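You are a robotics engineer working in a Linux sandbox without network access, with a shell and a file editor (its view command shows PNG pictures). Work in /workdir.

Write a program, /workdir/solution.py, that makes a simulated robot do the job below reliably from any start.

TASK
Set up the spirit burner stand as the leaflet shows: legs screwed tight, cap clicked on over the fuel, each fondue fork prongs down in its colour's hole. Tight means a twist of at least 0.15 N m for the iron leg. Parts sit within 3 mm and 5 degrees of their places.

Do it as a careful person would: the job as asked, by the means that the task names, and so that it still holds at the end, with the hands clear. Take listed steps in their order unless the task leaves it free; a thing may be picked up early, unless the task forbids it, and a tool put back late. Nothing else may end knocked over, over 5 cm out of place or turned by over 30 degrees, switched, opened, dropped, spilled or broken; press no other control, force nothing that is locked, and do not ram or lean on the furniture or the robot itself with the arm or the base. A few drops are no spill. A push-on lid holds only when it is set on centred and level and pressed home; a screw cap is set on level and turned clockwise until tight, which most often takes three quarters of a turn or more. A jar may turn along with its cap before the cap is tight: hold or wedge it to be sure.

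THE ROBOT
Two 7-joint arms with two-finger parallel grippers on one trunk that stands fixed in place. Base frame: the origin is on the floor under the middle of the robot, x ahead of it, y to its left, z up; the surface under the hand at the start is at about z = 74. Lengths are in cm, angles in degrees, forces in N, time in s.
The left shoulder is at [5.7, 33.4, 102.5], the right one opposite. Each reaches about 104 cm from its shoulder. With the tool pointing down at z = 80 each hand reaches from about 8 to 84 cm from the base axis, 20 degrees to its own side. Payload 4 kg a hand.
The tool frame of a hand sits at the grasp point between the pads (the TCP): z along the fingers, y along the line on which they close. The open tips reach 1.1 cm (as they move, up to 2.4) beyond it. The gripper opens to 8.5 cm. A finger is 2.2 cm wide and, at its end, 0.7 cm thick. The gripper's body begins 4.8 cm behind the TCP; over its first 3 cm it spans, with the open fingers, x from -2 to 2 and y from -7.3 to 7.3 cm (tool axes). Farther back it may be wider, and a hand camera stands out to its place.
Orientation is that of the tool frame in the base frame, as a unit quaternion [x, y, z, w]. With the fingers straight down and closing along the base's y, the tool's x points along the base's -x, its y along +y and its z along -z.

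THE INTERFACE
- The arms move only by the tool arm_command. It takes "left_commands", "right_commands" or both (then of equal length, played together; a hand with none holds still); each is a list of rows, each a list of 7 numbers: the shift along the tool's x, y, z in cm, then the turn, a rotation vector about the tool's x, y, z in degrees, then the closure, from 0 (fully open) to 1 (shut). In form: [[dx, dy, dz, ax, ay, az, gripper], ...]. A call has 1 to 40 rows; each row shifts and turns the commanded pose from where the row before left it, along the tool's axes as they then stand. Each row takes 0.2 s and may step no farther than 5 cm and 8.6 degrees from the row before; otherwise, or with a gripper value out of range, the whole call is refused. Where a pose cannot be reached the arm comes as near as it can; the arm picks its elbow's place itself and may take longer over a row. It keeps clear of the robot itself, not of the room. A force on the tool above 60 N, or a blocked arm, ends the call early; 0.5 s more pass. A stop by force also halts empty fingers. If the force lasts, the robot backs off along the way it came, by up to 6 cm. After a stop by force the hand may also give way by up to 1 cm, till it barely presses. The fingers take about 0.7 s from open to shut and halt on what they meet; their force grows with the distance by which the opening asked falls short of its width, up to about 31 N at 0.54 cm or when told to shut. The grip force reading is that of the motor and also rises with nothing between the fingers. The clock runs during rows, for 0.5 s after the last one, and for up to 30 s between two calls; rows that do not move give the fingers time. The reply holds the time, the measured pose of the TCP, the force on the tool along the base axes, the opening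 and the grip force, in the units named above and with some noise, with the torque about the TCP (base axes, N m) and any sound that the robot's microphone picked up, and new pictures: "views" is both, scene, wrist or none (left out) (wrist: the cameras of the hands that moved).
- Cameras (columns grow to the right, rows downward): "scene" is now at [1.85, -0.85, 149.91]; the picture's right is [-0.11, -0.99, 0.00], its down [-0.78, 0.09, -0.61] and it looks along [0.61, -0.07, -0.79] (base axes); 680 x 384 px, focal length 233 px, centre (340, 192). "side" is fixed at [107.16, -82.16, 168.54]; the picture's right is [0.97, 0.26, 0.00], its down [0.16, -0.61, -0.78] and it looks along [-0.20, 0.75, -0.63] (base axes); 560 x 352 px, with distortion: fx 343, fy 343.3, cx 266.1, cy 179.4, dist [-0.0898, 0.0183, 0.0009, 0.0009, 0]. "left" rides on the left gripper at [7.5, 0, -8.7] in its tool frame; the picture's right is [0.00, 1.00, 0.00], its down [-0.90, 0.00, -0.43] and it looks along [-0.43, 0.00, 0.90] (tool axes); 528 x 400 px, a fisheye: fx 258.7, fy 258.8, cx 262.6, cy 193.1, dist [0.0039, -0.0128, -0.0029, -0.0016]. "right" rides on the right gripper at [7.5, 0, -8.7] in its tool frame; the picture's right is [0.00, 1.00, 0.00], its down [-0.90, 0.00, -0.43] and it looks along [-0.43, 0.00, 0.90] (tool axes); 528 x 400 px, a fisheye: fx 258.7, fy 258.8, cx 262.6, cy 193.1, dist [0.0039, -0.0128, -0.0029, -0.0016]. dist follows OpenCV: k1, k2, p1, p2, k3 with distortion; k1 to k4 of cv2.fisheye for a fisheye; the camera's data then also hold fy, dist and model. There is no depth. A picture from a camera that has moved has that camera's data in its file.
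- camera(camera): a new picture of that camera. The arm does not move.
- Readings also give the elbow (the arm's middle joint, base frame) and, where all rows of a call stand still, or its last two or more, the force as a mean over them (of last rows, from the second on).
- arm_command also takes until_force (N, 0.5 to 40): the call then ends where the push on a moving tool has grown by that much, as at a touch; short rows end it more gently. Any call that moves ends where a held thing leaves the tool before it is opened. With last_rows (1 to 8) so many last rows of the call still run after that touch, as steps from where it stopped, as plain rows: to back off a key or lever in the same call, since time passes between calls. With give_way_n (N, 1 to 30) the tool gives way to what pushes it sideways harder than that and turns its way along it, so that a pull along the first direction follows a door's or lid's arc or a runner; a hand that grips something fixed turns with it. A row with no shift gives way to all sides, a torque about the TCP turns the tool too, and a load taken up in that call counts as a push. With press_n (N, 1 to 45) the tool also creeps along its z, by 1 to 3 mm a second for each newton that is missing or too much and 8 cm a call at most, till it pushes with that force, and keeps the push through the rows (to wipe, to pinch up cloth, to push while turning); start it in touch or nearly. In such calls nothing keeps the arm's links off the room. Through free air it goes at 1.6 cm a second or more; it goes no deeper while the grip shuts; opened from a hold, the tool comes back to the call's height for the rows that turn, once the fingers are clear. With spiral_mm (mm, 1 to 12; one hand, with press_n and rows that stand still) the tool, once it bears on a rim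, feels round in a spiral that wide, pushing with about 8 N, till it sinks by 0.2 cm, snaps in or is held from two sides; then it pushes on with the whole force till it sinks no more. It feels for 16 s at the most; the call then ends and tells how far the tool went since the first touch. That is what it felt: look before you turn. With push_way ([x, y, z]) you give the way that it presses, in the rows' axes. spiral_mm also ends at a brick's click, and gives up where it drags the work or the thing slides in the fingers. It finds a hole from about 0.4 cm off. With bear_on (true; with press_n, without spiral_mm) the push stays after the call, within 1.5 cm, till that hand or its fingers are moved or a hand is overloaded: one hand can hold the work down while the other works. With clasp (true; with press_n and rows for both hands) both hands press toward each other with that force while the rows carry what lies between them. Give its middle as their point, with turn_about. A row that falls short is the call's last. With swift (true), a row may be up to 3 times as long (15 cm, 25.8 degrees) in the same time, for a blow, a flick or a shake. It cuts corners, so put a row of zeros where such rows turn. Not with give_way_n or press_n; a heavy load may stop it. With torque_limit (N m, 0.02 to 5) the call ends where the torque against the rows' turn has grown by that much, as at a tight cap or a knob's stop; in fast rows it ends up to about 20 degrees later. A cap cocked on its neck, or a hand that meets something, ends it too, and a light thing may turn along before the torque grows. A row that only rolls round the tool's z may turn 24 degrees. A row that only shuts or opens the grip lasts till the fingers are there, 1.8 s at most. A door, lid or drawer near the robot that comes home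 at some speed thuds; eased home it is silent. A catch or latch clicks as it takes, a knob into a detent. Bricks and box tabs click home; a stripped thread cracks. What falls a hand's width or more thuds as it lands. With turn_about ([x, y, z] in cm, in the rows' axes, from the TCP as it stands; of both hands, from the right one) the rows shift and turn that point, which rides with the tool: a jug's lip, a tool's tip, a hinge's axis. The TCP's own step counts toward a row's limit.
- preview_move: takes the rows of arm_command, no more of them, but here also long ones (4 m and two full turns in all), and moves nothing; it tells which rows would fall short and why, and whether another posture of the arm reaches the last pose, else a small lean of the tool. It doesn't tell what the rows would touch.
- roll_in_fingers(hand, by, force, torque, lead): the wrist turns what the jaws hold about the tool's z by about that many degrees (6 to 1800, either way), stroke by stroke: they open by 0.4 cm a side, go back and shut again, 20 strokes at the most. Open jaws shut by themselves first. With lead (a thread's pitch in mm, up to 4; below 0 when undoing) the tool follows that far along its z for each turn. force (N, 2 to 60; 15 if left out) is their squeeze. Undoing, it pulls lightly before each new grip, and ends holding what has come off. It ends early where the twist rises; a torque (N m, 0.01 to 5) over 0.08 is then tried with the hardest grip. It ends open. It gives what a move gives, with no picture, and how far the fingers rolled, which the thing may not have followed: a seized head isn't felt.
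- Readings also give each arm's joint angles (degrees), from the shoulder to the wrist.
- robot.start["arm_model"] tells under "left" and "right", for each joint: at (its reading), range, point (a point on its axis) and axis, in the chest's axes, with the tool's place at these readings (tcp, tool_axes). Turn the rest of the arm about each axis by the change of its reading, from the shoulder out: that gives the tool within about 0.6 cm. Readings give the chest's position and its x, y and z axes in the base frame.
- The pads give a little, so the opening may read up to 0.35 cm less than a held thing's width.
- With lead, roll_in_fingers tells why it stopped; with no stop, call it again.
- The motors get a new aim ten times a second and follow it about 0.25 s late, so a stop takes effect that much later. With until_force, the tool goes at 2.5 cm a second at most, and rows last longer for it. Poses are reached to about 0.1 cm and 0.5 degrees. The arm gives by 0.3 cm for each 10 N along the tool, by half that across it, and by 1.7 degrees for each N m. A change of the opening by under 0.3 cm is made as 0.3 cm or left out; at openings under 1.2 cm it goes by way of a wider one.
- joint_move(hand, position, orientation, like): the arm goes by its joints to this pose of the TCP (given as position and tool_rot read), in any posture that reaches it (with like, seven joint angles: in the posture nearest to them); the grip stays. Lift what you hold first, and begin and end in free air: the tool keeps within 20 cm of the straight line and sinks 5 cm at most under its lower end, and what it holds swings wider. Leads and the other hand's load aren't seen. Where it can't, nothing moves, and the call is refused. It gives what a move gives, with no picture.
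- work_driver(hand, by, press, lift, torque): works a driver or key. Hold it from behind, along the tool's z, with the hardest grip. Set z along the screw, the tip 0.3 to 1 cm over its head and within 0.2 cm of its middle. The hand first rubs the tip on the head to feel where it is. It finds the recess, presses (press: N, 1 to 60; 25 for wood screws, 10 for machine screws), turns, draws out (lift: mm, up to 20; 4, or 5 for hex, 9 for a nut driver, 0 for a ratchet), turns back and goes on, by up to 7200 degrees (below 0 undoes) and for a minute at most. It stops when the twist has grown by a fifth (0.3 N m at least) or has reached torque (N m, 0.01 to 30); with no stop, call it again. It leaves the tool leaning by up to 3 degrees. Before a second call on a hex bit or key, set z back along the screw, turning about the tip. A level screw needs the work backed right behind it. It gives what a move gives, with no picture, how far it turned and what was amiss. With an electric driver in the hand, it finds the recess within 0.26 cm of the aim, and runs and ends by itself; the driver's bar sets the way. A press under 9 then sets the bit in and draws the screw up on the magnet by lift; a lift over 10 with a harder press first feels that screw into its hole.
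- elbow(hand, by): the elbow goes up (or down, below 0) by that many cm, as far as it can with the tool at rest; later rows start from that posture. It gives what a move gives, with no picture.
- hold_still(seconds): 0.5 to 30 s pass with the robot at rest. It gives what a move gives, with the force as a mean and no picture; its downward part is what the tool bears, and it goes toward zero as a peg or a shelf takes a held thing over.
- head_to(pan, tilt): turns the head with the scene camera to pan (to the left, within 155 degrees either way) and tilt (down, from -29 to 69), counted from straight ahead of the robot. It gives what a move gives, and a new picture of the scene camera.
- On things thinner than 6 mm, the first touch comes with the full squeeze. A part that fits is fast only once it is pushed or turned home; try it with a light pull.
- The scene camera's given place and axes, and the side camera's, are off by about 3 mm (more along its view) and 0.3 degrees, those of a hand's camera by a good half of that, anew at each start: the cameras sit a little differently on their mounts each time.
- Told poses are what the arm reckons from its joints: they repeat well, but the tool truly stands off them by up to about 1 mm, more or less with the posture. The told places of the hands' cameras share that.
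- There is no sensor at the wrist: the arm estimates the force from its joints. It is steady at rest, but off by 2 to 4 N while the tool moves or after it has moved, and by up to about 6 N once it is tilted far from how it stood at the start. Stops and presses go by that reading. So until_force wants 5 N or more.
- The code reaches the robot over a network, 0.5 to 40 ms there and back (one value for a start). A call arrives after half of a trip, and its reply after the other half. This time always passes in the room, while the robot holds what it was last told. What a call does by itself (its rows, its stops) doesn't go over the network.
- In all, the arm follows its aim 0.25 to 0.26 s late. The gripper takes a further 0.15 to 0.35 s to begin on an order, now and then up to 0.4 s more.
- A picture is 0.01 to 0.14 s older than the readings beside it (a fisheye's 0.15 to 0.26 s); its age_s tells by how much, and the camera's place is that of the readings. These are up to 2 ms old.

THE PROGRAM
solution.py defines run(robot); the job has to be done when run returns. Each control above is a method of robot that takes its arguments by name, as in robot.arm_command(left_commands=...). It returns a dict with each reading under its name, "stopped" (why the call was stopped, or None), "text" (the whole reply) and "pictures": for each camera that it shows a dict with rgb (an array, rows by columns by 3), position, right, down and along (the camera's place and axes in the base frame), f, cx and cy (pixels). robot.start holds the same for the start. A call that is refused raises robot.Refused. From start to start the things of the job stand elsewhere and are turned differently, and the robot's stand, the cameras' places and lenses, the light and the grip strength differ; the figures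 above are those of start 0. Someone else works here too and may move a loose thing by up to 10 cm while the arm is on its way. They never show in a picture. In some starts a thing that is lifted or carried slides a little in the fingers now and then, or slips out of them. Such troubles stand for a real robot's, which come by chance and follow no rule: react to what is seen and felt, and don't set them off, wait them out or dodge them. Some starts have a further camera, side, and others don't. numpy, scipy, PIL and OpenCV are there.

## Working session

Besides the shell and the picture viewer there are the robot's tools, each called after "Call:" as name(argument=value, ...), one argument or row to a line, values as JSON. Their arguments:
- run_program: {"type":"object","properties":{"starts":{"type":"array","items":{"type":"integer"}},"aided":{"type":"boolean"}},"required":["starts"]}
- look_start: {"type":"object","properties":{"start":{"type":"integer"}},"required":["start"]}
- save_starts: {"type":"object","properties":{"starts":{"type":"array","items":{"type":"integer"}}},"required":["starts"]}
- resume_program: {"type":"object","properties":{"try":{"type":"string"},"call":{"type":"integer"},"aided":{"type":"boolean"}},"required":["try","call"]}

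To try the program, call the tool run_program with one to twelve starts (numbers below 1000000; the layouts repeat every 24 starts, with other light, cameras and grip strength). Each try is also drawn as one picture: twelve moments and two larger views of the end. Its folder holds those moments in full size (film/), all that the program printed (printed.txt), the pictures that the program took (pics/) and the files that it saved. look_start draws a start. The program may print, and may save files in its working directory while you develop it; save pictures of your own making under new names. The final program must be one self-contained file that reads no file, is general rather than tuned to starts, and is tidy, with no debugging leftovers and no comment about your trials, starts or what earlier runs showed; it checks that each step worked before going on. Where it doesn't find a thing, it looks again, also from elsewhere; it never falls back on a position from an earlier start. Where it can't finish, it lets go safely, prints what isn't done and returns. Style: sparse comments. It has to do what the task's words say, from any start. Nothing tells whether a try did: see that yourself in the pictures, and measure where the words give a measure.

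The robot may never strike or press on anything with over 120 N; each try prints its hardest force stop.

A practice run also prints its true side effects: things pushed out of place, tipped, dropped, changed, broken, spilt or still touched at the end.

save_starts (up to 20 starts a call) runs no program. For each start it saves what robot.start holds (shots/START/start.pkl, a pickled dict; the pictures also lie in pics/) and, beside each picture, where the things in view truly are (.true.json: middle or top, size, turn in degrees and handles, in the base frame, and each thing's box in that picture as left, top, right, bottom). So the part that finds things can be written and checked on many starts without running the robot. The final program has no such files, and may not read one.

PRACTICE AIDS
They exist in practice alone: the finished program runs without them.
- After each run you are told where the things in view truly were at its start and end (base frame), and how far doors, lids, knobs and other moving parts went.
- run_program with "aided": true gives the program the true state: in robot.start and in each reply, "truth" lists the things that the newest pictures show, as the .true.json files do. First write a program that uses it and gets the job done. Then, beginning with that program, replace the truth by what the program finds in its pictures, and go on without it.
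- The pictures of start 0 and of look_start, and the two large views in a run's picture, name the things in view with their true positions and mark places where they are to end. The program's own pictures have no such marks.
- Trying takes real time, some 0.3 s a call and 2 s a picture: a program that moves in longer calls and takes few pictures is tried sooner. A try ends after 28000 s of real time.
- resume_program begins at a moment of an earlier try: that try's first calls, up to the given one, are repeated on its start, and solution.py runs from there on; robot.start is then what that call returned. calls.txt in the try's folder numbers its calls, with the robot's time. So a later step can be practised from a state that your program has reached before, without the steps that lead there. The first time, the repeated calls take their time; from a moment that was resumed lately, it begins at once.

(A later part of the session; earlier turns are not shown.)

```bash
cd /workdir && cat src/e_parts.py
```

```text
BLUISH, REDDISH, ORANGE = vec(-1, 0, 1), vec(1, -1.25, 0), vec(1, -0.5, -1)
TINTS = {"red": vec(0.6, -1, 0), "yellow": vec(0.3, 0.4, -1), "green": vec(-1, 1, 0), "blue": vec(-1, 0, 1)}


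def lying(p, yaw):
    return Pose(p, turn(UP, yaw) @ turn(Y, 90))


def pinch(point, yaw, tilt, width, floor):
    """The tool pose whose fingers close over the point and reach down to the floor height."""
    lean = np.sin(np.radians(tilt))
    tips = at_height(point, floor + 1.1 * abs(lean)) + 0.9 * lean * heading(yaw)
    return Pose(tips, tool_axes(yaw, tilt)).back(finger_tip(width))


class Hold:
    """Grips, in a part's frame, on a place of this width; the fingers open to gape around it."""

    def __init__(self, pose, width, gape, grasps):
        self.width, self.gape = width, gape
        self.grips = [pose.inverse() @ tool for tool, _ in grasps]
        self.costs = np.array([cost for _, cost in grasps])


class Thing:
    """Something on the table. Its origin is the middle of its foot; symmetry is a turn that leaves it the same."""
    solids, looks, symmetry = (), (), 360
    pivot, slant, slack = vec(0, 0, 0), 8, vec(0.8, 0.8, 0, 0, 0, 6)

    def __init__(self, name):
        self.name, self.pose, self.home = name, None, None
        self.sure, self.hints, self.refuted, self.spoilt = False, [], [], []
        self.skin = np.concatenate([solid.skin() for solid in self.solids])
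        self.middle = (self.skin.min(0) + self.skin.max(0)) / 2
        self.radius = norm(self.skin - self.middle).max()

    @property
    def centre(self):
        return self.pose @ self.middle

    def look_for(self, pose):
        return min(self.looks, key=lambda look: abs(look.stance.z[2] - pose.z[2]))

    def alike(self, a, b):
        """Whether two roughly found poses agree."""
        look = self.look_for(a)
        pivot, level = look.stance.inverse() @ look.pivot, look.stance.R[0]
        turned = wrap(bearing(a.R @ level) - bearing(b.R @ level), look.period)
        return norm(a @ pivot - b @ pivot) < 3 and abs(turned) < 20 and abs(a.z[2] - b.z[2]) < 0.5

    def is_at(self, pose):
        return self.pose is not None and self.alike(pose, self.pose)

    def turned_right(self, pose, view):
        return pose

    def nearest(self, pose):
        """The same place, unrolled if it lies, else turned as near to the known pose as the symmetry allows."""
        if pose.z[2] < 0.7:
            return Pose(pose.p, turn(UP, bearing(pose.z)) @ turn(Y, between(pose.z, UP)))
        if self.pose.z[2] < 0.7:
            return pose
        return pose @ flat([0, 0, 0], self.symmetry * round(wrap(self.pose.yaw - pose.yaw) / self.symmetry))

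    def holds(self, pose, fine):
        """A fine hold is one that serves to fit the part, any other only to move it."""
        pose = self.levelled(pose)
        return [Hold(pose, self.width, self.gape, self.grasps(pose, fine))]

    def levelled(self, pose):
        return pose.about(pose @ self.pivot, align(pose.z, UP if pose.z[2] > 0.7 else pose.z * [1, 1, 0]))


class Board(Thing):
    """Its origin lies under the burner's seat, its x points to the fork block."""
    plate = Solid([-9.93, -9.45, 0], [17.45, 9.45, 2], bevel=0.15)
    block = Solid([12.5, -8.2, 2], [16.5, 8.2, 7])
    seat = drum(3.05, 2, 2.7)
    studs = 6.4 * heading(vec(90, 210, 330)) + 2 * UP
    solids = (plate, block, seat, *(drum(0.235, 2, 2.8, stud[:2]) for stud in studs))
    holes = {colour: vec(14.5, 4 * i - 6, 7.05) for i, colour in enumerate(TINTS)}
    width, gape, play, pivot = 6.1, 8.4, 2.0, vec(5, 0, 2)
    discs = [patch(colour, around(0.8, 7, 6, hole[:2])) for colour, hole in holes.items()]
    border = [patch("cork", lattice([-9.1, -5, 0, 5], [-8.6, 8.6], [2])),
              patch("wood", np.r_[lattice([-9, -4, 1, 6], [-11.8, 11.8], [1]), lattice([-12.3], [-8, 0, 8], [1])])]
    looks = [Look([patch("cork", np.r_[around(4.5, 2), around(8.3, 2, 20)])], discs[2:] + border, turn=5, step=1.0),
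             Look(discs[:1], discs[1:] + 3 * border[:1] + border[1:], pivot=holes["red"], turn=6)]

    def outline(self, eye):
        low = [self.plate.outline(eye, DARK, 1.0), self.seat.outline(eye, (DARK, BLUISH)),
               wall(circle(2.58, 2.7, (DARK, BLUISH), count=48, inward=True), 0.7, eye),
               *(stud.outline(eye, (BRIGHT, BLUISH)) for stud in self.solids[3:])]
        discs = [circle(1.35, 7.05, TINTS[colour], hole[:2], 24) for colour, hole in self.holes.items()]
        holes = [circle(0.47, 7.05, DARK, hole[:2], 12) for hole in self.holes.values()]
        return np.concatenate([unhidden(np.concatenate(low), eye, [self.block]), *discs, *holes])

    def grasps(self, pose, fine):
        return [(pinch(pose.p, yaw, tilt, self.width, pose.p[2] + 2.1), abs(tilt) / 30)
                for yaw in range(0, 360, 15) for tilt in (0, 12, -12, 24, -24, 36, -36)]


class Leaflet(Thing):
    """Its origin is the middle of the sheet's lower edge, its x points to the reader."""
    lean = turn(Y, -30)
    sheet, foot = Solid([-0.2, -21, 0], [0.15, 21, 30.5], R=lean), Solid([-19.3, -21, 0], [0, 21, 0.3])
    solids = (sheet, foot, Solid([-19.3, -21, 0], [-7, 21, 12]))
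    pivot, slack = vec(-5, 0, 0), vec(2, 2, 0.5, 0.5, 0.5, 6)
    across, high, deep = np.linspace(-18, 18, 7), np.linspace(3, 27, 6), np.linspace(-17, -4, 5)
    looks = [Look([], [rim(lattice([0], across, [0]), lean @ UP), rim(lattice([0], across, [30.5]) @ lean.T, lean @ -UP),
                       rim(lattice([0], [21], high) @ lean.T, -Y), rim(lattice([0], [-21], high) @ lean.T, Y),
                       patch("grey", lattice([0], across, [2, 5, 10]) @ lean.T)], turn=8, step=2.0),
             Look([], [rim(lattice([-19.3], across, [0]), X), rim(lattice(deep, [21], [0]), -Y), rim(lattice(deep, [-21], [0]), Y),
                       rim(lattice(deep, [21], [0]), -Y, 14), rim(lattice(deep, [-21], [0]), Y, 14), patch("card", [-19, 0, 0], -X),
                       *(patch("ground", lattice(np.linspace(-18, 6, 7), [side], [0])) for side in (-24, 24))], turn=8, step=2.0)]

    def outline(self, eye):
        return np.r_[self.sheet.outline(eye, (BRIGHT, BLUISH), 1.5), unhidden(self.foot.outline(eye, (DARK, BLUISH), 1), eye, [self.sheet])]


class Rest(Thing):
    solids = (Solid([-8.5, -8.5, 0], [8.5, 8.5, 1.55]),)
    looks = [Look([patch("pine", np.r_[around(3, 0.6, 8), around(6, 0.6)])],
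                  [patch("pine", lattice([-7, -3.5, 0, 3.5, 7], [-8, -4.2, 0, 4.2, 8], [0.6])),
                   patch("wood", np.r_[lattice([-10, 10], [-8, -4.2, 0, 4.2, 8], [0.3]),
                                       lattice([-8, -4, 0, 4, 8], [-10, 10], [0.3])])], period=90, step=1.0)]


class Part(Thing):
    """A thing to be fitted. Steady and sliding say how far it may shift and turn between the fingers."""
    symmetry, play, tolerance = 0.1, 1.6, 0.4
    steady, sliding = vec(0.015, 0.05, 0.1, 0.2, 0.15, 0.2), vec(0.15, 0.1, 0.8, 0.5, 8, 0.5)

    def laid(self, spot):
        """The poses in which it may be put down at a spot on the table."""
        return self.stood(spot)

    def stood(self, spot):
        return [flat(spot, yaw) for yaw in range(0, 360, 30)]

    def trued(self, pose, view, pads):
        return pose

    def places(self, goal):
        return [goal @ flat([0, 0, 0], yaw) for yaw in range(0, 360, max(15, self.symmetry))]


class Round(Part):
    grip_floor, slant, slack = 0.3, 30, vec(0.8, 0.8, 0, 0, 0, 0)

    def grasps(self, pose, fine):
        tilts = (0, 12, -12) if fine else (0, 12, -12, 24, -24, 36, -36, 45, -45)
        floor = pose.p[2] + (self.grip_floor if fine else 0.3)
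        return [(pinch(pose.p, yaw, tilt, self.width, floor), abs(tilt) / (8 if fine else 30))
                for yaw in range(0, 360, 15) for tilt in tilts]


class Cup(Round):
    solids = (drum(2.5, 0, 2.35),)
    width, gape, grip_floor, pivot = 4.9, 7.2, 0.95, 2 * UP
    looks = [Look([patch("copper", np.r_[around(2, 2.4), around(1, 2.4, 6)]), patch("ground", around(4.3, 1.2, 16))])]

    def outline(self, eye):
        tones = (REDDISH, BRIGHT, DARK)
        rim = circle(2.5, 2.35, tones, count=48)
        return np.r_[self.solids[0].outline(eye, tones), rim[facing(rim, eye) > 0], circle(2.16, 2.35, tones, count=48)]


class Tin(Round):
    solids = (drum(2.05, 0, 2.8),)
    width, gape, grip_floor, pivot = 4.1, 6.4, 1.5, 2.8 * UP
    looks = [Look([patch("gel", np.r_[around(1.4, 2.8), around(0.6, 2.8, 4)]), patch("ground", around(4, 2, 16))])]

    def outline(self, eye):
        return circle(1.85, 2.8, BLUISH, count=60)


class Cap(Round):
    solids = (drum(2.85, 0, 2.2),)
    width, gape, pivot = 5.7, 7.8, 2.2 * UP
    looks = [Look([patch("grey", around(2.3, 2.2, 16)), patch("hole", around(0.25, 2.2, 3)),
                   patch("ground", around(4.4, 1.4, 16))])]

    def outline(self, eye):
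        tones = (BLUISH, BRIGHT, DARK)
        rim = circle(2.85, 2.2, tones, count=60)
        return np.r_[self.solids[0].outline(eye, tones), rim[facing(rim, eye) > 0],
                     wall(circle(0.755, 2.2, tones, count=24, inward=True), 0.27, eye)]


class Ring(Part):
    solids = (drum(7.8, 0, 0.82), drum(5.6, 0.82, 1.5))
    width, gape, symmetry = 4.05, 6.2, 120
    steady, sliding = vec(0.05, 0.1, 0.1, 1.5, 0.5, 0.5), vec(0.3, 0.15, 0.5, 6, 6, 3)
    holes = Board.studs - 1.18 * UP
    looks = [Look([patch("iron", np.r_[around(7.2, 1, 24), around(4.5, 1, 16)]), patch("ground", around(2.3, 0.5)),
                   patch("ground", around(9, 0.5, 24))], step=1.0)]

    def outline(self, eye):
        found = [self.solids[0].outline(eye, (DARK, BLUISH), 0.5),
                 wall(circle(3.75, 0.82, (DARK, BLUISH), count=48, inward=True), 0.82, eye)]
        for hole in self.holes:
            rim, slope = circle(0.42, 0.82, (DARK, BLUISH), hole[:2], 20, True), (eye - hole) / (eye - hole)[2]
            found.append(wall(rim, 0.82, eye)[np.abs(rim[:, 6:8] @ slope[:2]) >= slope[:2] @ slope[:2]])
        return np.concatenate(found)

    def turned_right(self, pose, view):
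        """The pose turned so that its holes lie where they show."""
        pixels = [view.project(pose @ around(radius, 0.6, 360)) for radius in (6.4, 5.75, 7.1)]
        hole, inner, outer = (view.sample(view.rgb, ring) for ring in pixels)
        odd = np.minimum(norm(hole - inner), norm(hole - outer)) * np.all([view.sees(ring) for ring in pixels], 0)
        odd = np.sqrt(ndimage.gaussian_filter1d(odd, 2, mode="wrap")).reshape(3, 120).sum(0)
        return pose @ flat([0, 0, 0], wrap(np.argmax(odd) - 90, 120))

    def grasps(self, pose, fine):
        """Across the flat, with one of the holes under the camera."""
        found = []
        for hole, side, off, tilt in itertools.product((90, 210, 330), (1, -1), (60, 45, 75, 30), (0, 12, -12, 24, -24)):
            way = pose.yaw + hole + side * off
            tool = pinch(pose.p + 5.78 * heading(way), way + 90 * side, tilt, self.width, pose.p[2] + 0.12)
            found.append((tool, abs(tilt) / (8 if fine else 30) + abs(off - 60) / 40))
        return found


class Pot(Part):
    """Its x points along the handle."""
    solids = (drum(6.42, 0, 6.2), Solid([6, -1.2, 3.7], [13.4, 1.2, 6.8]))
    width, gape, symmetry, pivot = 0.55, 3.4, 360, 6 * UP
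    steady, sliding = vec(0.05, 0.1, 0.1, 2, 0.5, 1), vec(0.3, 0.15, 0.6, 6, 8, 4)
    looks = [Look([patch("orange", around(6.17, 6.2, 24)), patch("cream", np.r_[around(5, 6.2), around(2.5, 6.2, 6)]),
                   patch("orange", around(6.3, 4, 24), around(1, -0.25, 24))],
                  [patch("orange", lattice([9, 10, 11, 12, 12.8], [-0.6, 0.6], [5.4]))], turn=8, step=0.8)]

    def outline(self, eye):
        root, end = vec(7.5, 0, 4.83), vec(12.8, 0, 5.5)
        aside = unit(np.cross(end - root, eye - root))
        handle = np.concatenate([segment(root + 0.98 * out, end + 1.19 * out, out, ORANGE, 0.3) for out in (aside, -aside)])
        rim = circle(6.4, 6.18, ORANGE, count=90)
        return np.r_[circle(5.92, 6.18, vec(-0.6, 0.5, 0.5), count=90), unhidden(handle, eye, self.solids[:1]),
                     rim[(facing(rim, eye) < -0.05) & (rim[:, 0] < 6)]]

    def grasps(self, pose, fine):
        """On the rim, best with the handle in the camera's sight."""
        found = []
        for way, side, tilt in itertools.product(range(60, 301, 15), (1, -1), (0, 12, -12, 24, -24)):
            tool = pinch(pose @ (6.15 * heading(way)), pose.yaw + way + 90 * side, tilt, self.width, pose.p[2] + 3.8)
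            found.append((tool, abs(tilt) / (10 if fine else 30) + (0 if 50 < side * wrap(way) < 125 else 1.5)))
        return found


class Leg(Part):
    solids = (drum(1.24, 0, 1.2), drum(0.56, 1.2, 5), drum(1.25, 5, 6.85), drum(0.7, 6.85, 8.5), drum(0.3, 8.5, 9.4))
    shape = Lathe((1.24, 0), (1.24, 0.95), (0.555, 1.57), (0.555, 4.98), (1.05, 4.98), (1.24, 5.2), (1.24, 6.6),
                  (1.0, 6.85), (0.555, 6.85), (0.7, 8.48), (0.31, 8.48), (0.31, 9.18), (0.1, 9.4))
    width, gape, collar, pivot, slant = 2.48, 4.8, 5.95, 4.7 * UP, 30
    looks = [Look([patch("brass", around(0.6, collar, 4))],
                  [patch("iron", lattice([0], [-0.7, 0, 0.7], [0.6])), patch("iron", lattice([0], [0], [2, 3, 4.1, 8])),
                   patch("ground", np.r_[lattice([0], [-2, 2], [2.6, 3.8, 9]), lattice([0], [0], [-1.8, 10.8])])],
                  lying([0, 0, TABLE + 1.25], 0), (0, 0, collar)),
             Look([patch("brass", around(1, 6.4, 8)), patch("iron", around(0.8, 0.8, 6)),
                   patch("iron", lattice([0], [0], [2, 3, 4, 8, 8.7])), patch("ground", around(3.2, 0, 12))])]
    glint = Look([patch("brass", np.r_[around(1, 0), around(0.5, 0, 6)])], stance=flat([0, 0, TABLE + 4]), step=0.4)

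    def outline(self, eye):
        edges, behind = self.shape.outline(eye, DARK)
        brass, on_brass = (np.abs(z - 5.92) < 0.95 for z in (edges[:, 2], behind))
        edges[brass, 9:] = np.tile([0.2, 0, -1], 3)
        return edges[(behind < 0) | on_brass & ~brass]

    def laid(self, spot):
        return [lying(spot + 1.25 * UP - 5 * heading(yaw), yaw) @ flat([0, 0, 0], roll)
                for yaw in range(0, 360, 30) for roll in (0, 24, -24)]

    def holds(self, pose, fine):
        """A lying leg can also be taken by its stem, with the hand leaning across it."""
        if fine or pose.z[2] > 0.7:
            return super().holds(pose, fine)
        pose = self.levelled(pose)
        stem, grasps = pose @ (3.3 * UP), []
        for roll, tilt, side in itertools.product((0, 14, -14, 21, -21, 27, -27, 31, -31), (0, 18, -18), (0, 180)):
            R = turn(pose.z, roll) @ tool_axes(bearing(pose.z) + side, tilt)
            beyond = (1.1 - np.abs(R[2, :2]) @ [1.1, 1.8]) / -R[2, 2]
            if beyond > -0.05:
                grasps.append((Pose(stem, R).back(finger_tip(1.1) - beyond), 1 + (roll / 15) ** 2 + abs(tilt) / 9))
        return [*super().holds(pose, fine), Hold(pose, 1.1, 2.1, grasps)]

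    def grasps(self, pose, fine):
        collar = pose @ (self.collar * UP)
        if pose.z[2] > 0.7:
            return [(Pose(collar, tool_axes(yaw, tilt)).back(1.4), abs(tilt) / 30)
                    for yaw in range(0, 360, 15) for tilt in ((0,) if fine else (0, 15, -15, 30, -30, 45, -45))]
        yaw, found = bearing(pose.z), []
        for tilt, side in itertools.product((45, 35, 25) if fine else range(-45, 46, 15), (0, 1)):
            tool = pinch(collar, yaw + 180 * side, tilt * (2 * side - 1), self.width, collar[2] - 1.1)
            found.append((tool, abs(tilt - 40 * fine) / 30))
        return found


class Fork(Part):
    """Its origin is between the points of the prongs, its z runs to the handle."""
    handle = Solid([-0.55, -0.55, 13], [0.55, 0.55, 22], bevel=0.1)
    solids = (handle, Solid([-0.2, -0.4, 0], [0.2, 0.4, 13]))
    width, gape, play, tolerance = 1.1, 3.0, 1.1, 2.5
    pivot, sliding = 17.5 * UP, vec(0.06, 0.1, 0.8, 0.5, 0.5, 0.5)

    def __init__(self, colour):
        super().__init__(colour + " fork")
        self.colour = colour
        self.looks = [Look([patch(colour, [0, 0, 17.5])],
                           [patch(colour, lattice([0], [0], np.linspace(13.4, 21.6, 9))),
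                            patch("ground", np.r_[lattice([0], [-1.5, 1.5], [14, 17.5, 21]), lattice([0], [0], [23.2])])],
                           lying([0, 0, TABLE + 0.55], 0), self.pivot, 180, 6, 0.5)]

    def outline(self, eye):
        shaft = unhidden(wire(2.8 * UP, 12.6 * UP, 0.42, eye), eye, [self.handle])
        handle = self.handle.outline(eye, TINTS[self.colour], 0.25)
        ends = handle[np.abs(handle[:, 5]) < 0.5]
        return np.r_[handle, ends, ends, shaft]

    def spun(self, pose, degrees=180):
        return pose.about(pose @ self.pivot, turn(pose.R[:, 0], degrees))

    def shaft(self, pose, view):
        """How plainly a shaft shows at about its place."""
        trials = [self.spun(pose, off) for off in range(-6, 7)]
        return max(np.median(edge_profiles(view, wire(3 * UP, 12 * UP, 0.42, trial.inverse() @ view.pose.p),
                                           trial, 2)[3], 0).max() for trial in trials)

    def turned_right(self, pose, view):
        """The lying pose or its reverse: as the fork is known to point or, if it is not, as its shaft shows."""
        known = self.sure and not self.stands
        return max((pose, self.spun(pose)), key=lambda trial: trial.z @ self.pose.z if known else self.shaft(trial, view))

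    def in_view(self, pose, view):
        return view.sees(view.project(pose @ [[0, 0, -0.3], [0, 0, 2.3]])).all()

    def is_reversed(self, pose, view):
        return self.in_view(pose, view) and self.prongs(pose, view)[1] + 3 * self.shaft(pose, view) < 0.5

    def prongs(self, pose, view):
        """The point, in the fork's frame, between the points of the prongs as they show, and how plainly they do."""
        ys, zs = np.arange(-30, 31) * 0.025, np.arange(-120, 220) * 0.05
        pixels = view.project(pose @ lattice([0], ys, zs)).reshape(len(ys), len(zs), 2)
        strip = ndimage.gaussian_filter(view.sample(view.rgb, pixels), (1, 1.5, 0))

        def contrast(odd, colour):
            return np.tanh(10 * np.maximum(odd, 0) / (colour.mean(2) + 25)) * view.sees(pixels)[24:37]

        def line(at):
            left, middle, right = (strip[24 + at + k:37 + at + k] for k in (-9, 0, 9))
            return contrast(np.minimum(norm(middle - left), norm(middle - right)) - norm(left - right) / 3, middle)

        def mean(shown, first, last):
            return np.mean([np.roll(shown, -k, 1) for k in range(first, last)], 0)

        pair, gap = (np.sqrt(line(-12) * line(12)) + line(-12) + line(12)) / 3, strip[24:37]
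        ends = mean(pair, -2, 10) - mean(pair, -14, -2) + mean(pair, 34, 46) - mean(pair, 49, 61)
        crotch = contrast(norm(mean(gap, 43, 46) - mean(gap, 47, 50)) / 4, gap)
        score = mean(pair, -2, 46) + 0.3 * ends + 0.2 * crotch
        likely = score - 0.8 * np.tanh((zs / 1.5) ** 2)
        near = np.exp(30 * (likely - likely.max()))
        i, j = ndimage.center_of_mass(near * (near > 0.1))
        return vec(0, ys[24] + 0.025 * i, zs[0] + 0.05 * j), score[round(i), round(j)]

    def trued(self, pose, view, pads):
        """The pose swung about the pads so that the prongs lie where they show."""
        seen, plain = self.prongs(pose, view)
        if plain < 0.6 or not self.in_view(pose, view):
            return pose
        eye, arm = view.pose.p, pose.p - pads.p
        ray = unit(pose @ seen - eye)
        nearest = eye + ray * (ray @ (pads.p - eye)) - pads.p
        return pose.about(pads.p, align(arm, nearest + ray * np.sqrt(max(arm @ arm - nearest @ nearest, 0))))

    @property
    def stands(self):
        return self.pose.z[2] > 0.7

    @property
    def slant(self):
        return 45 if self.stands else 8

    def laid(self, spot):
        return [lying(spot + 0.55 * UP - 13 * heading(yaw), yaw) for yaw in range(0, 360, 30)]

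    def stood(self, spot):
        return []

    def grasps(self, pose, fine):
        """A fine one leans toward the prongs, so that they stay in the camera's sight."""
        point, yaw = pose @ (15.8 * UP), bearing(pose.z)
        if fine:
            floor = max(point[2] - 1.1, TABLE + 0.1)
            return [(pinch(point, yaw, -tilt, self.width, floor), abs(tilt - 45) / 15) for tilt in (50, 45, 40)]
        return [(pinch(point, yaw + side, tilt, self.width, point[2] - 0.42), abs(tilt) / 30)
                for tilt in range(-45, 46, 15) for side in (0, 180)]


class World:
    def __init__(self):
        self.board, self.leaflet, self.rest = Board("board"), Leaflet("leaflet"), Rest("fork rest")
        self.cup, self.tin, self.cap = Cup("burner cup"), Tin("fuel tin"), Cap("burner cap")
        self.legs = [Leg(f"leg {number}") for number in (1, 2, 3)]
        self.ring, self.pot = Ring("pot ring"), Pot("caquelon")
        self.forks = [Fork(colour) for colour in Board.holes]
        self.parts = [self.cup, self.tin, self.cap, *self.legs, self.ring, self.pot, *self.forks]
        self.things = [self.board, self.leaflet, self.rest, *self.parts]
        self.low, self.high = vec(14, -90), vec(112, 90)

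    def known(self, skip=()):
        return [thing for thing in self.things if thing.pose is not None and thing not in skip]

    def put(self, thing, pose):
        """Sets a thing's pose; the fitted parts go along with the board."""
        thing.pose = pose
        if thing.home is not None:
            thing.home = self.board.pose.inverse() @ pose
        for part in self.parts:
            if thing is self.board and part.home is not None:
                part.pose = pose @ part.home

    def room(self, points, radii, skip=(), most=4.0):
        """The gap between each set of spheres and the things, up to most."""
        shape = points.shape[:-1]
        points, radii = points.reshape(-1, 3), np.broadcast_to(radii, shape).ravel()
        gap = np.full(len(points), most)
        low = np.flatnonzero(points[:, 2] - radii < TABLE + 28 + most)
        points, radii = points[low], radii[low]
        for thing in self.known(skip):
            near = np.flatnonzero(((points - thing.centre) ** 2).sum(1) < (thing.radius + radii + most) ** 2)
            for solid in set(thing.solids) - set(skip) if len(near) else ():
                gap[low[near]] = np.minimum(gap[low[near]], solid.distance(thing.pose, points[near]) - radii[near])
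        return gap.reshape(shape).min(-1)

    def in_sight(self, points, eye, skip=()):
        seen = np.ones(len(points), bool)
        for thing in self.known([self.rest, *skip]):
            for solid in thing.solids:
                seen &= ~solid.crossing(thing.pose, points, eye)[0]
        return seen
```

```bash
cd /workdir && cat src/f_plan.py src/g_arm.py
```

```text
SWIVELS = (-30, -5, -55, -80, 20)
TRUNK = (Solid([-25, -17, 0], [9, 17, 165]), drum(7, 0, 109, (6, 33.3)), drum(7, 0, 109, (6, -33.3)))
PALM = np.array([(0, y, -6.8, 2.3) for y in (-1, 1)]
                + [(x, y, -10.4, 3.3) for x in (-2.7, 1.3) for y in (-1.6, 1.6)]
                + [(x, 0, -10.4, 2.9) for x in (5.5, 8)]
                + [(x, y, -15.2, 3.5) for x in (2, 5) for y in (-2.2, 2.2)]
                + [(0, 0, -15, 5), (0, 0, -19.5, 5.2), (0, 0, -24, 5.5)])
ROUGH_HAND = np.array([(0, 0, -3, 6.5), (2, 0, -12, 9), (0, 0, -22, 7)])


def hand_spheres(opening, load=None):
    """Rows of x, y, z and radius in the tool frame: both fingers, the palm and what is held."""
    half, tip = opening / 2, finger_tip(opening)
    finger = np.array([(x, half + 0.38, tip - z, 0.38) for x in (-0.85, 0, 0.85) for z in (0.28, 1.4, 2.7)]
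                      + [(0, half + 0.8, tip - 1.7, 0.7), (0, half + 0.9, tip - 3.1, 0.8),
                         (-0.8, half + 1, tip - 4.8, 1.3), (0.8, half + 1, tip - 4.8, 1.3),
                         (0, half + 2, tip - 5.2, 1.5), (0, half / 2 + 3.3, -6.3, 2.1)])
    held = np.zeros((0, 4)) if load is None else np.c_[load.in_tool @ load.part.skin, 0 * load.part.skin[:, 0]]
    return np.concatenate([finger, finger * [1, -1, 1, 1], PALM, held])


def carried(spheres, p, R):
    return p[..., None, :] + spheres[:, :3] @ np.swapaxes(R, -1, -2)


class Load:
    def __init__(self, part, in_tool, hold):
        self.part, self.in_tool, self.hold, self.fast = part, in_tool, hold, False
        self.gripped = in_tool

    @property
    def slide(self):
        return norm(self.in_tool @ self.part.pivot - self.gripped @ self.part.pivot)


class Planner:
    """Finds postures and ways for one arm among the things and past the other arm."""

    def __init__(self, hand, chain, world):
        self.chain, self.world = chain, world
        side = 1 if hand == "left" else -1
        self.parked = self.like(Pose([34, 56 * side, 107], tool_axes(100 * side)), vec(0, 0, -30, 0, 0, 90, 0))

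    def pose(self, q):
        _, _, p, R = self.chain.forward(q[None])
        return Pose(p[0], R[0])

    def like(self, pose, q):
        """The joint angles for a pose in the same posture as q."""
        return self.chain.inverse(pose.p[None], pose.R[None], q[2], q[5] < 0)[0][0]

    def links(self, q):
        """Spheres along the upper arm, forearm and hand, and the tool's pose."""
        joints, _, p, R = self.chain.forward(q)
        shoulder, elbow, wrist = (joints[:, None, j] for j in (1, 3, 5))
        upper = shoulder + (elbow - shoulder) * vec(0.3, 0.55, 0.8, 1)[:, None]
        fore = elbow + (wrist - elbow) * vec(0.25, 0.5, 0.75, 1)[:, None]
        radii = np.r_[8, 8, 8, 8.5, 7, 7, 7, 7.5, ROUGH_HAND[:, 3]]
        return np.concatenate([upper, fore, carried(ROUGH_HAND, p, R)], 1), radii, p, R

    def arm_room(self, q, others):
        points, radii, p, R = self.links(q)
        gap = self.world.room(points[:, 2:8], radii[2:8])
        for solid in TRUNK:
            gap = np.minimum(gap, (solid.distance(HERE, points[:, 5:]) - radii[5:]).min(1))
        gap = np.minimum(gap, (points[:, :8, 2] - radii[:8]).min(1) - TABLE - 4)
        own = norm(points[:, 8:, None] - points[:, None, :2]) - radii[8:, None] - radii[:2]
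        other = norm(points[:, :, None] - others[:, :3]) - radii[:, None] - others[:, 3]
        return np.min([gap, own.min((1, 2)), other.min((1, 2)) - 1], 0), p, R

    def hand_room(self, p, R, spheres, skip, most=4.0):
        points = carried(spheres, p, R)
        return self.world.room(points, spheres[:, 3], skip, most), (points[..., 2] - spheres[:, 3]).min(-1) - TABLE

    def postures(self, runs, hands, others, near, skip=()):
        """The cost and the first joint angles of the best posture that lasts through each run of poses.

        Hands gives, for each pose of a run, the hand's spheres and the room that they need.
        """
        p, R = (np.array([[getattr(pose, key) for pose in run] for run in runs]) for key in "pR")
        cost, best = np.full(len(runs), np.inf), np.zeros((len(runs), 7))
        span = norm(p + R @ self.chain.wrist_in_tool - self.chain.points[1])
        live = np.flatnonzero(((span > 25) & (span < 72.7)).all(1))
        tight = np.zeros(len(runs))
        for i, (spheres, need) in enumerate(hands):
            gap, height = self.hand_room(p[live, i], R[live, i], spheres, skip)
            tight[live] = np.maximum(tight[live], 0.6 / (0.3 + np.maximum(gap - need, 0)))
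            live = live[(gap >= need) & (height > -0.05)]
        for swivel, flip in itertools.product(SWIVELS if len(live) else (), (False, True)):
            q, exact = self.chain.inverse(p[live].reshape(-1, 3), R[live].reshape(-1, 3, 3), swivel, flip)
            q, exact = q.reshape(len(live), -1, 7), exact.reshape(len(live), -1).all(1)
            margin, bend = self.chain.margin(q).min((1, 2)), np.abs(q[..., 5]).min(1)
            good = np.flatnonzero(exact & (margin > 3) & (bend > 12) & (np.ptp(q, axis=1).max(1) < 45))
            if not len(good):
                continue
            gap = self.arm_room(q[good].reshape(-1, 7), others)[0].reshape(len(good), -1).min(1)
            price = (12 / margin[good] + 12 / bend[good] + abs(swivel + 30) / 60 + 0.4 * flip + tight[live[good]]
                     + joint_distance(q[good, 0], near) / 200 + np.where(gap > 0.5, 1 / (0.5 + np.abs(gap)), np.inf))
            better = price < cost[live[good]]
            cost[live[good[better]]], best[live[good[better]]] = price[better], q[good[better], 0]
        return cost, best


class Roadmap:
    """Ways between two postures, through postures around them; each link is checked when first needed."""

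    def __init__(self, planner, start, goal, opening, load, others):
        self.planner, self.spheres, self.load, self.others = planner, hand_spheres(opening, load), load, others
        self.nodes, self.known = np.array([start, goal]), {}
        self.at_ends, self.ends = self.measures(self.nodes)
        self.wanted = vec(10, 1, 3 if load else 9, self.at_ends[:, 3].min() - 6)

    def measures(self, q):
        """The hand's and the arm's room, the height over the table and how level the load is; the tool's place."""
        arm_gap, p, R = self.planner.arm_room(q, self.others)
        gap, height = self.planner.hand_room(p, R, self.spheres, [self.load.part] if self.load else [], 10.0)
        lean = np.zeros(len(q))
        if self.load and isinstance(self.load.part, (Round, Ring, Pot)):
            lean = np.degrees(np.arccos(np.clip((R @ self.load.in_tool.z)[:, 2], -1, 1)))
        return np.c_[gap, arm_gap, height, -lean], p

    def room(self, q):
        """The hand's room in each posture, 0 in a bad one; less is asked near the ends."""
        found, p = self.measures(q)
        ramps = self.at_ends + vec(-0.3, -0.3, -0.3, 99) + vec(0.12, 0.05, 0.3, 0) * norm(p[:, None] - self.ends)[..., None]
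        enough = found >= np.minimum(self.wanted, ramps.min(1))
        return np.where(enough[:, 0], 10, found[:, 0]) * enough[:, 1:].all(1)

    def add(self, p, R, swivel, flip):
        chain = self.planner.chain
        q, exact = chain.inverse(p, R, swivel, flip)
        q = q[exact & (chain.margin(q).min(1) > 3) & (np.abs(q[:, 5]) > 8) & (np.abs(p[:, 1]) < 64)]
        self.nodes = np.r_[self.nodes, q[self.room(q) > 1] if len(q) else q]

    def add_exits(self, q):
        """Postures above one, and back along its fingers."""
        pose = self.planner.pose(q)
        p = np.array([pose.back(back).p + up * UP for back in (0, 6, 12) for up in (0, 4, 9, 15, 22, 30)][1:])
        self.add(p, np.broadcast_to(pose.R, (len(p), 3, 3)), q[2], q[5] < 0)

    def scatter(self, count, rng):
        """Postures above and around the straight way between the ends."""
        start, goal = self.nodes[:2]
        a, b = self.planner.pose(start), self.planner.pose(goal)
        part, turned = np.clip(rng.uniform(-0.3, 1.3, count) + rng.normal(0, 0.15, (2, count)), 0, 1)
        wild = (rng.random(count) < 0.6) * rng.random(count)
        p = a.p + part[:, None] * (b.p - a.p) + wild[:, None] * rng.normal(0, 14, (count, 3)) * [1, 1, 0]
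        p[:, 2] = np.minimum(p[:, 2] + 34 * rng.random(count) ** 2, 122)
        R = np.where((rng.random(count) < 0.5)[:, None, None],
                     a.R @ Rotation.from_rotvec(turned[:, None] * a.twist_to(b), degrees=True).as_matrix(),
                     self.planner.chain.forward(start + turned[:, None] * (goal - start))[3])
        R = Rotation.from_rotvec((wild ** 2 * rng.uniform(-4, 4, count))[:, None] * UP).as_matrix() @ R
        swivel = start[2] + part * (goal[2] - start[2]) + wild * rng.normal(0, 25, count)
        self.add(p, R, swivel, np.where(rng.random(count) < part, goal[5], start[5]) < 0)

    def shortest(self, least):
        """The corners of the shortest way with that much room, or None."""
        length = joint_distance(self.nodes[:, None], self.nodes)
        length = 12 + length + length ** 2 / 300
        length[:, self.room(self.nodes) < least] = np.inf
        for (i, j), room in self.known.items():
            length[i, j] = length[j, i] = length[i, j] if room >= least else np.inf
        for _ in range(60):
            before = dijkstra(length, indices=1, return_predecessors=True)[1]
            if before[0] < 0:
                break
            way = [0]
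            while way[-1] != 1:
                way.append(before[way[-1]])
            for i, j in zip(way, way[1:]):
                if (i, j) not in self.known:
                    self.known[i, j] = self.room(joint_line(*self.nodes[[i, j]])).min()
                if self.known[i, j] < least:
                    length[i, j] = length[j, i] = np.inf
                    near = joint_distance(self.nodes[:, None], self.nodes[[i, j]]) < 25
                    length[np.ix_(near[:, 0], near[:, 1])] += 5
                    length[np.ix_(near[:, 1], near[:, 0])] += 5
                    break
            else:
                return self.nodes[way]
        return None

    def tightened(self, way, least):
        for i in [*range(1, len(way) - 1)] * 2:
            direct = joint_line(way[i - 1], way[i + 1])
            pull = direct[np.argmin(joint_distance(direct, way[i]))] - way[i]
            for corner in way[i] + vec(0.7, 0.45, 0.2)[:, None] * pull:
                if self.room(np.r_[joint_line(way[i - 1], corner), joint_line(corner, way[i + 1])]).min() >= least:
                    way[i] = corner
                    break
        return way

    def stops(self, way):
        """Postures along the way, the closer together the less room there is: a long swing strays."""
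        found = []
        for q in map(joint_line, way, way[1:]):
            stride = 6 + 5 * np.clip((self.measures(q)[0][:, :3] + [0, 6, 0]).min(1), 0, 10)
            done = np.r_[0, np.cumsum(joint_distance(q[0], q[1]) / stride[1:])]
            parts = np.interp(np.linspace(0, done[-1], int(done[-1]) + 2)[1:], done, np.linspace(0, 1, len(q)))
            found += list(q[0] + parts[:, None] * (q[-1] - q[0]))
        return found

    def route(self, rng, planned=()):
        """The postures to pass through, those planned if they still serve; none if no way is found."""
        way = [self.nodes[0], *planned]
        if planned and self.room(np.concatenate(list(map(joint_line, way, way[1:])))).min() > 1.2:
            return planned
        self.add_exits(self.nodes[0])
        self.add_exits(self.nodes[1])
        for least, count in ((4, 100), (4, 200), (3, 200), (2, 200), (2, 200), (1.5, 300), (1.2, 300)):
            self.scatter(count, rng)
            way = self.shortest(least)
            if way is not None:
                return self.stops(self.tightened(way, least))
        return []


def joint_distance(a, b):
    return norm((a - b) * [1, 1, 0.6, 0.8, 0.5, 0.6, 0.35])


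def joint_line(a, b):
    return np.linspace(a, b, int(joint_distance(a, b) / 1.5) + 3)


class Slipped(Failed):
    pass


class Link:
    """The robot, with its newest readings."""

    def __init__(self, robot):
        self.robot, self.readings, self.sounds = robot, dict(robot.start), []

    def call(self, control, **arguments):
        try:
            reply = getattr(self.robot, control)(**arguments)
        except self.robot.Refused as refusal:
            raise Failed(f"{control} was refused: {refusal}") from None
        self.readings.update(reply)
        if reply.get("heard"):
            self.sounds.append(str(reply["heard"]))
        return reply


GRIPPER_EDGES = np.concatenate([
    segment(np.multiply(a, mirror), np.multiply(b, mirror), np.multiply(out, mirror), DARK, norm(np.subtract(a, b)) / 5.5)
    for mirror in ((1, 1, 1), (1, -1, 1))
    for a, b, out in (((0.7, -4.26, 1.04), (-0.4, -4.26, 1.04), Y), ((-1.01, -4.26, 0.16), (-1.02, -4.26, -2.05), Y),
                      ((0.86, -5.48, -0.26), (0.78, -5.54, -1.92), -Y), ((1.27, -7.28, -4.52), (1.23, -7.09, -6.33), -Y),
                      ((1.93, -2.75, -5.18), (1.97, -2.27, -5.74), Y), ((1.92, -3.51, -6.04), (1.9, -2.88, -6.79), -Y),
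                      ((-1.08, -6.04, -5.06), (-1.1, -5.87, -6.39), Y), ((1.36, -1.31, -5.07), (1.36, -0.79, -5.07), UP),
                      ((1.35, -0.53, -5.12), (1.39, -0.13, -5.25), UP))])


class Arm:
    def __init__(self, hand, link, world):
        start = link.readings
        chest = Pose(start["chest position"], np.array(start["chest axes"]).T)
        self.hand, self.link, self.world = hand, link, world
        self.planner = Planner(hand, Kinematics(start["arm_model"][hand], chest), world)
        self.other, self.load = None, None
        self.closure = 1 - min(self.opening / 8.5, 1)
        self.mount, self.own_views = MOUNT, []
        self.rng = np.random.default_rng(1)

    def read(self, name):
        return np.array(self.link.readings[f"{self.hand}_{name}"], float)

    @property
    def pose(self):
        return Pose(self.read("position"), Rotation.from_quat(self.read("tool_rot")).as_matrix())

    @property
    def joints(self):
        return self.read("joint angles")

    @property
    def opening(self):
        return float(self.read("opening"))

    @property
    def is_parked(self):
        return joint_distance(self.joints, self.planner.parked) < 15

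    def spheres(self, joints=None):
        points, radii, _, _ = self.planner.links((self.joints if joints is None else joints)[None])
        return np.c_[points[0], radii]

    def call(self, control, **arguments):
        reply = self.link.call(control, **arguments)
        if self.load and not self.load.fast:
            part = self.load.part
            if self.opening < 0.6 * self.load.hold.width - 0.1:
                self.load, part.sure = None, False
                raise Slipped(f"the {part.name} slipped out of the fingers")
            part.pose = self.pose @ self.load.in_tool
        return reply

    def rows(self, rows, **options):
        rows = [[*map(float, row), float(self.closure)] for row in rows]
        for first in range(0, len(rows), 40):
            reply = self.call("arm_command", **{f"{self.hand}_commands": rows[first:first + 40]}, **options)
            if reply["stopped"]:
                break
        return reply

    def line(self, goal, step=2.0, **options):
        """Moves straight; tells whether it was stopped on the way."""
        start = self.pose
        twist, shift = start.twist_to(goal), goal.p - start.p
        count = int(max(norm(shift) / step, norm(twist) / 6)) + 1
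        rows = [[*start.toward(goal, i / count).R.T @ shift / count, *twist / count] for i in range(count)]
        return bool(self.rows(rows, **options)["stopped"])

    def settle(self, goal):
        """Works off what the last move left over; tells whether the tool bears on something."""
        free = self.read("force")
        for _ in range(4):
            if norm(goal.p - self.pose.p) < 0.025 and norm(self.pose.twist_to(goal)) < 0.15:
                break
            self.line(goal)
            if norm(self.read("force") - free) > 9:
                return True
        return False

    def grip(self, opening):
        self.closure = float(np.clip(1 - opening / 8.5, 0, 1))
        self.rows(np.zeros((2, 6)))

    def release(self, opening):
        self.load = None
        self.grip(opening)

    def travel(self, goal, planned=()):
        """Goes to these joint angles by a free way; where a swing fails, by another."""
        for attempt in range(4):
            if joint_distance(self.joints, goal) < 0.3:
                return
            way = Roadmap(self.planner, self.joints, goal, self.opening, self.load, self.other.spheres()).route(self.rng, planned)
            planned = ()
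            try:
                if not way:
                    raise Failed(f"the {self.hand} arm finds no free way")
                for stop in way:
                    for q in np.linspace(self.joints, stop, attempt + 2)[1:]:
                        self.swing(q)
                return
            except Failed as trouble:
                if isinstance(trouble, Slipped) or attempt == 3:
                    raise

    def swing(self, q):
        pose = self.planner.pose(q)
        reply = self.call("joint_move", hand=self.hand, position=pose.p.tolist(), like=q.tolist(),
                          orientation=Rotation.from_matrix(pose.R).as_quat().tolist())
        if reply["stopped"]:
            raise Failed(f"the {self.hand} arm was stopped: {reply['stopped']}")

    def park(self):
        if not self.is_parked:
            self.travel(self.planner.parked)

    def look(self):
        self.call("hold_still", seconds=0.5)
        picture = self.call("camera", camera=self.hand)["pictures"][self.hand]
        if self.opening > 8.45 and len(self.own_views) < 8:
            self.calibrate(picture)
        return View(picture, self.mount, self.opening)

    def calibrate(self, picture):
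        """Finds how the camera sits on the hand from the open gripper's outline."""
        view = View(picture)
        view.pose = MOUNT
        self.own_views.append(view)
        slack = [0.25, 0.25, 0.3, 0.2, 0.2, 0.2]
        fit = Fit(self.own_views, lambda eye: GRIPPER_EDGES, HERE, slack, (18, 10, 5, 3, 2), HERE)
        if fit.score > 0.5:
            self.mount = fit.pose.inverse() @ MOUNT
```

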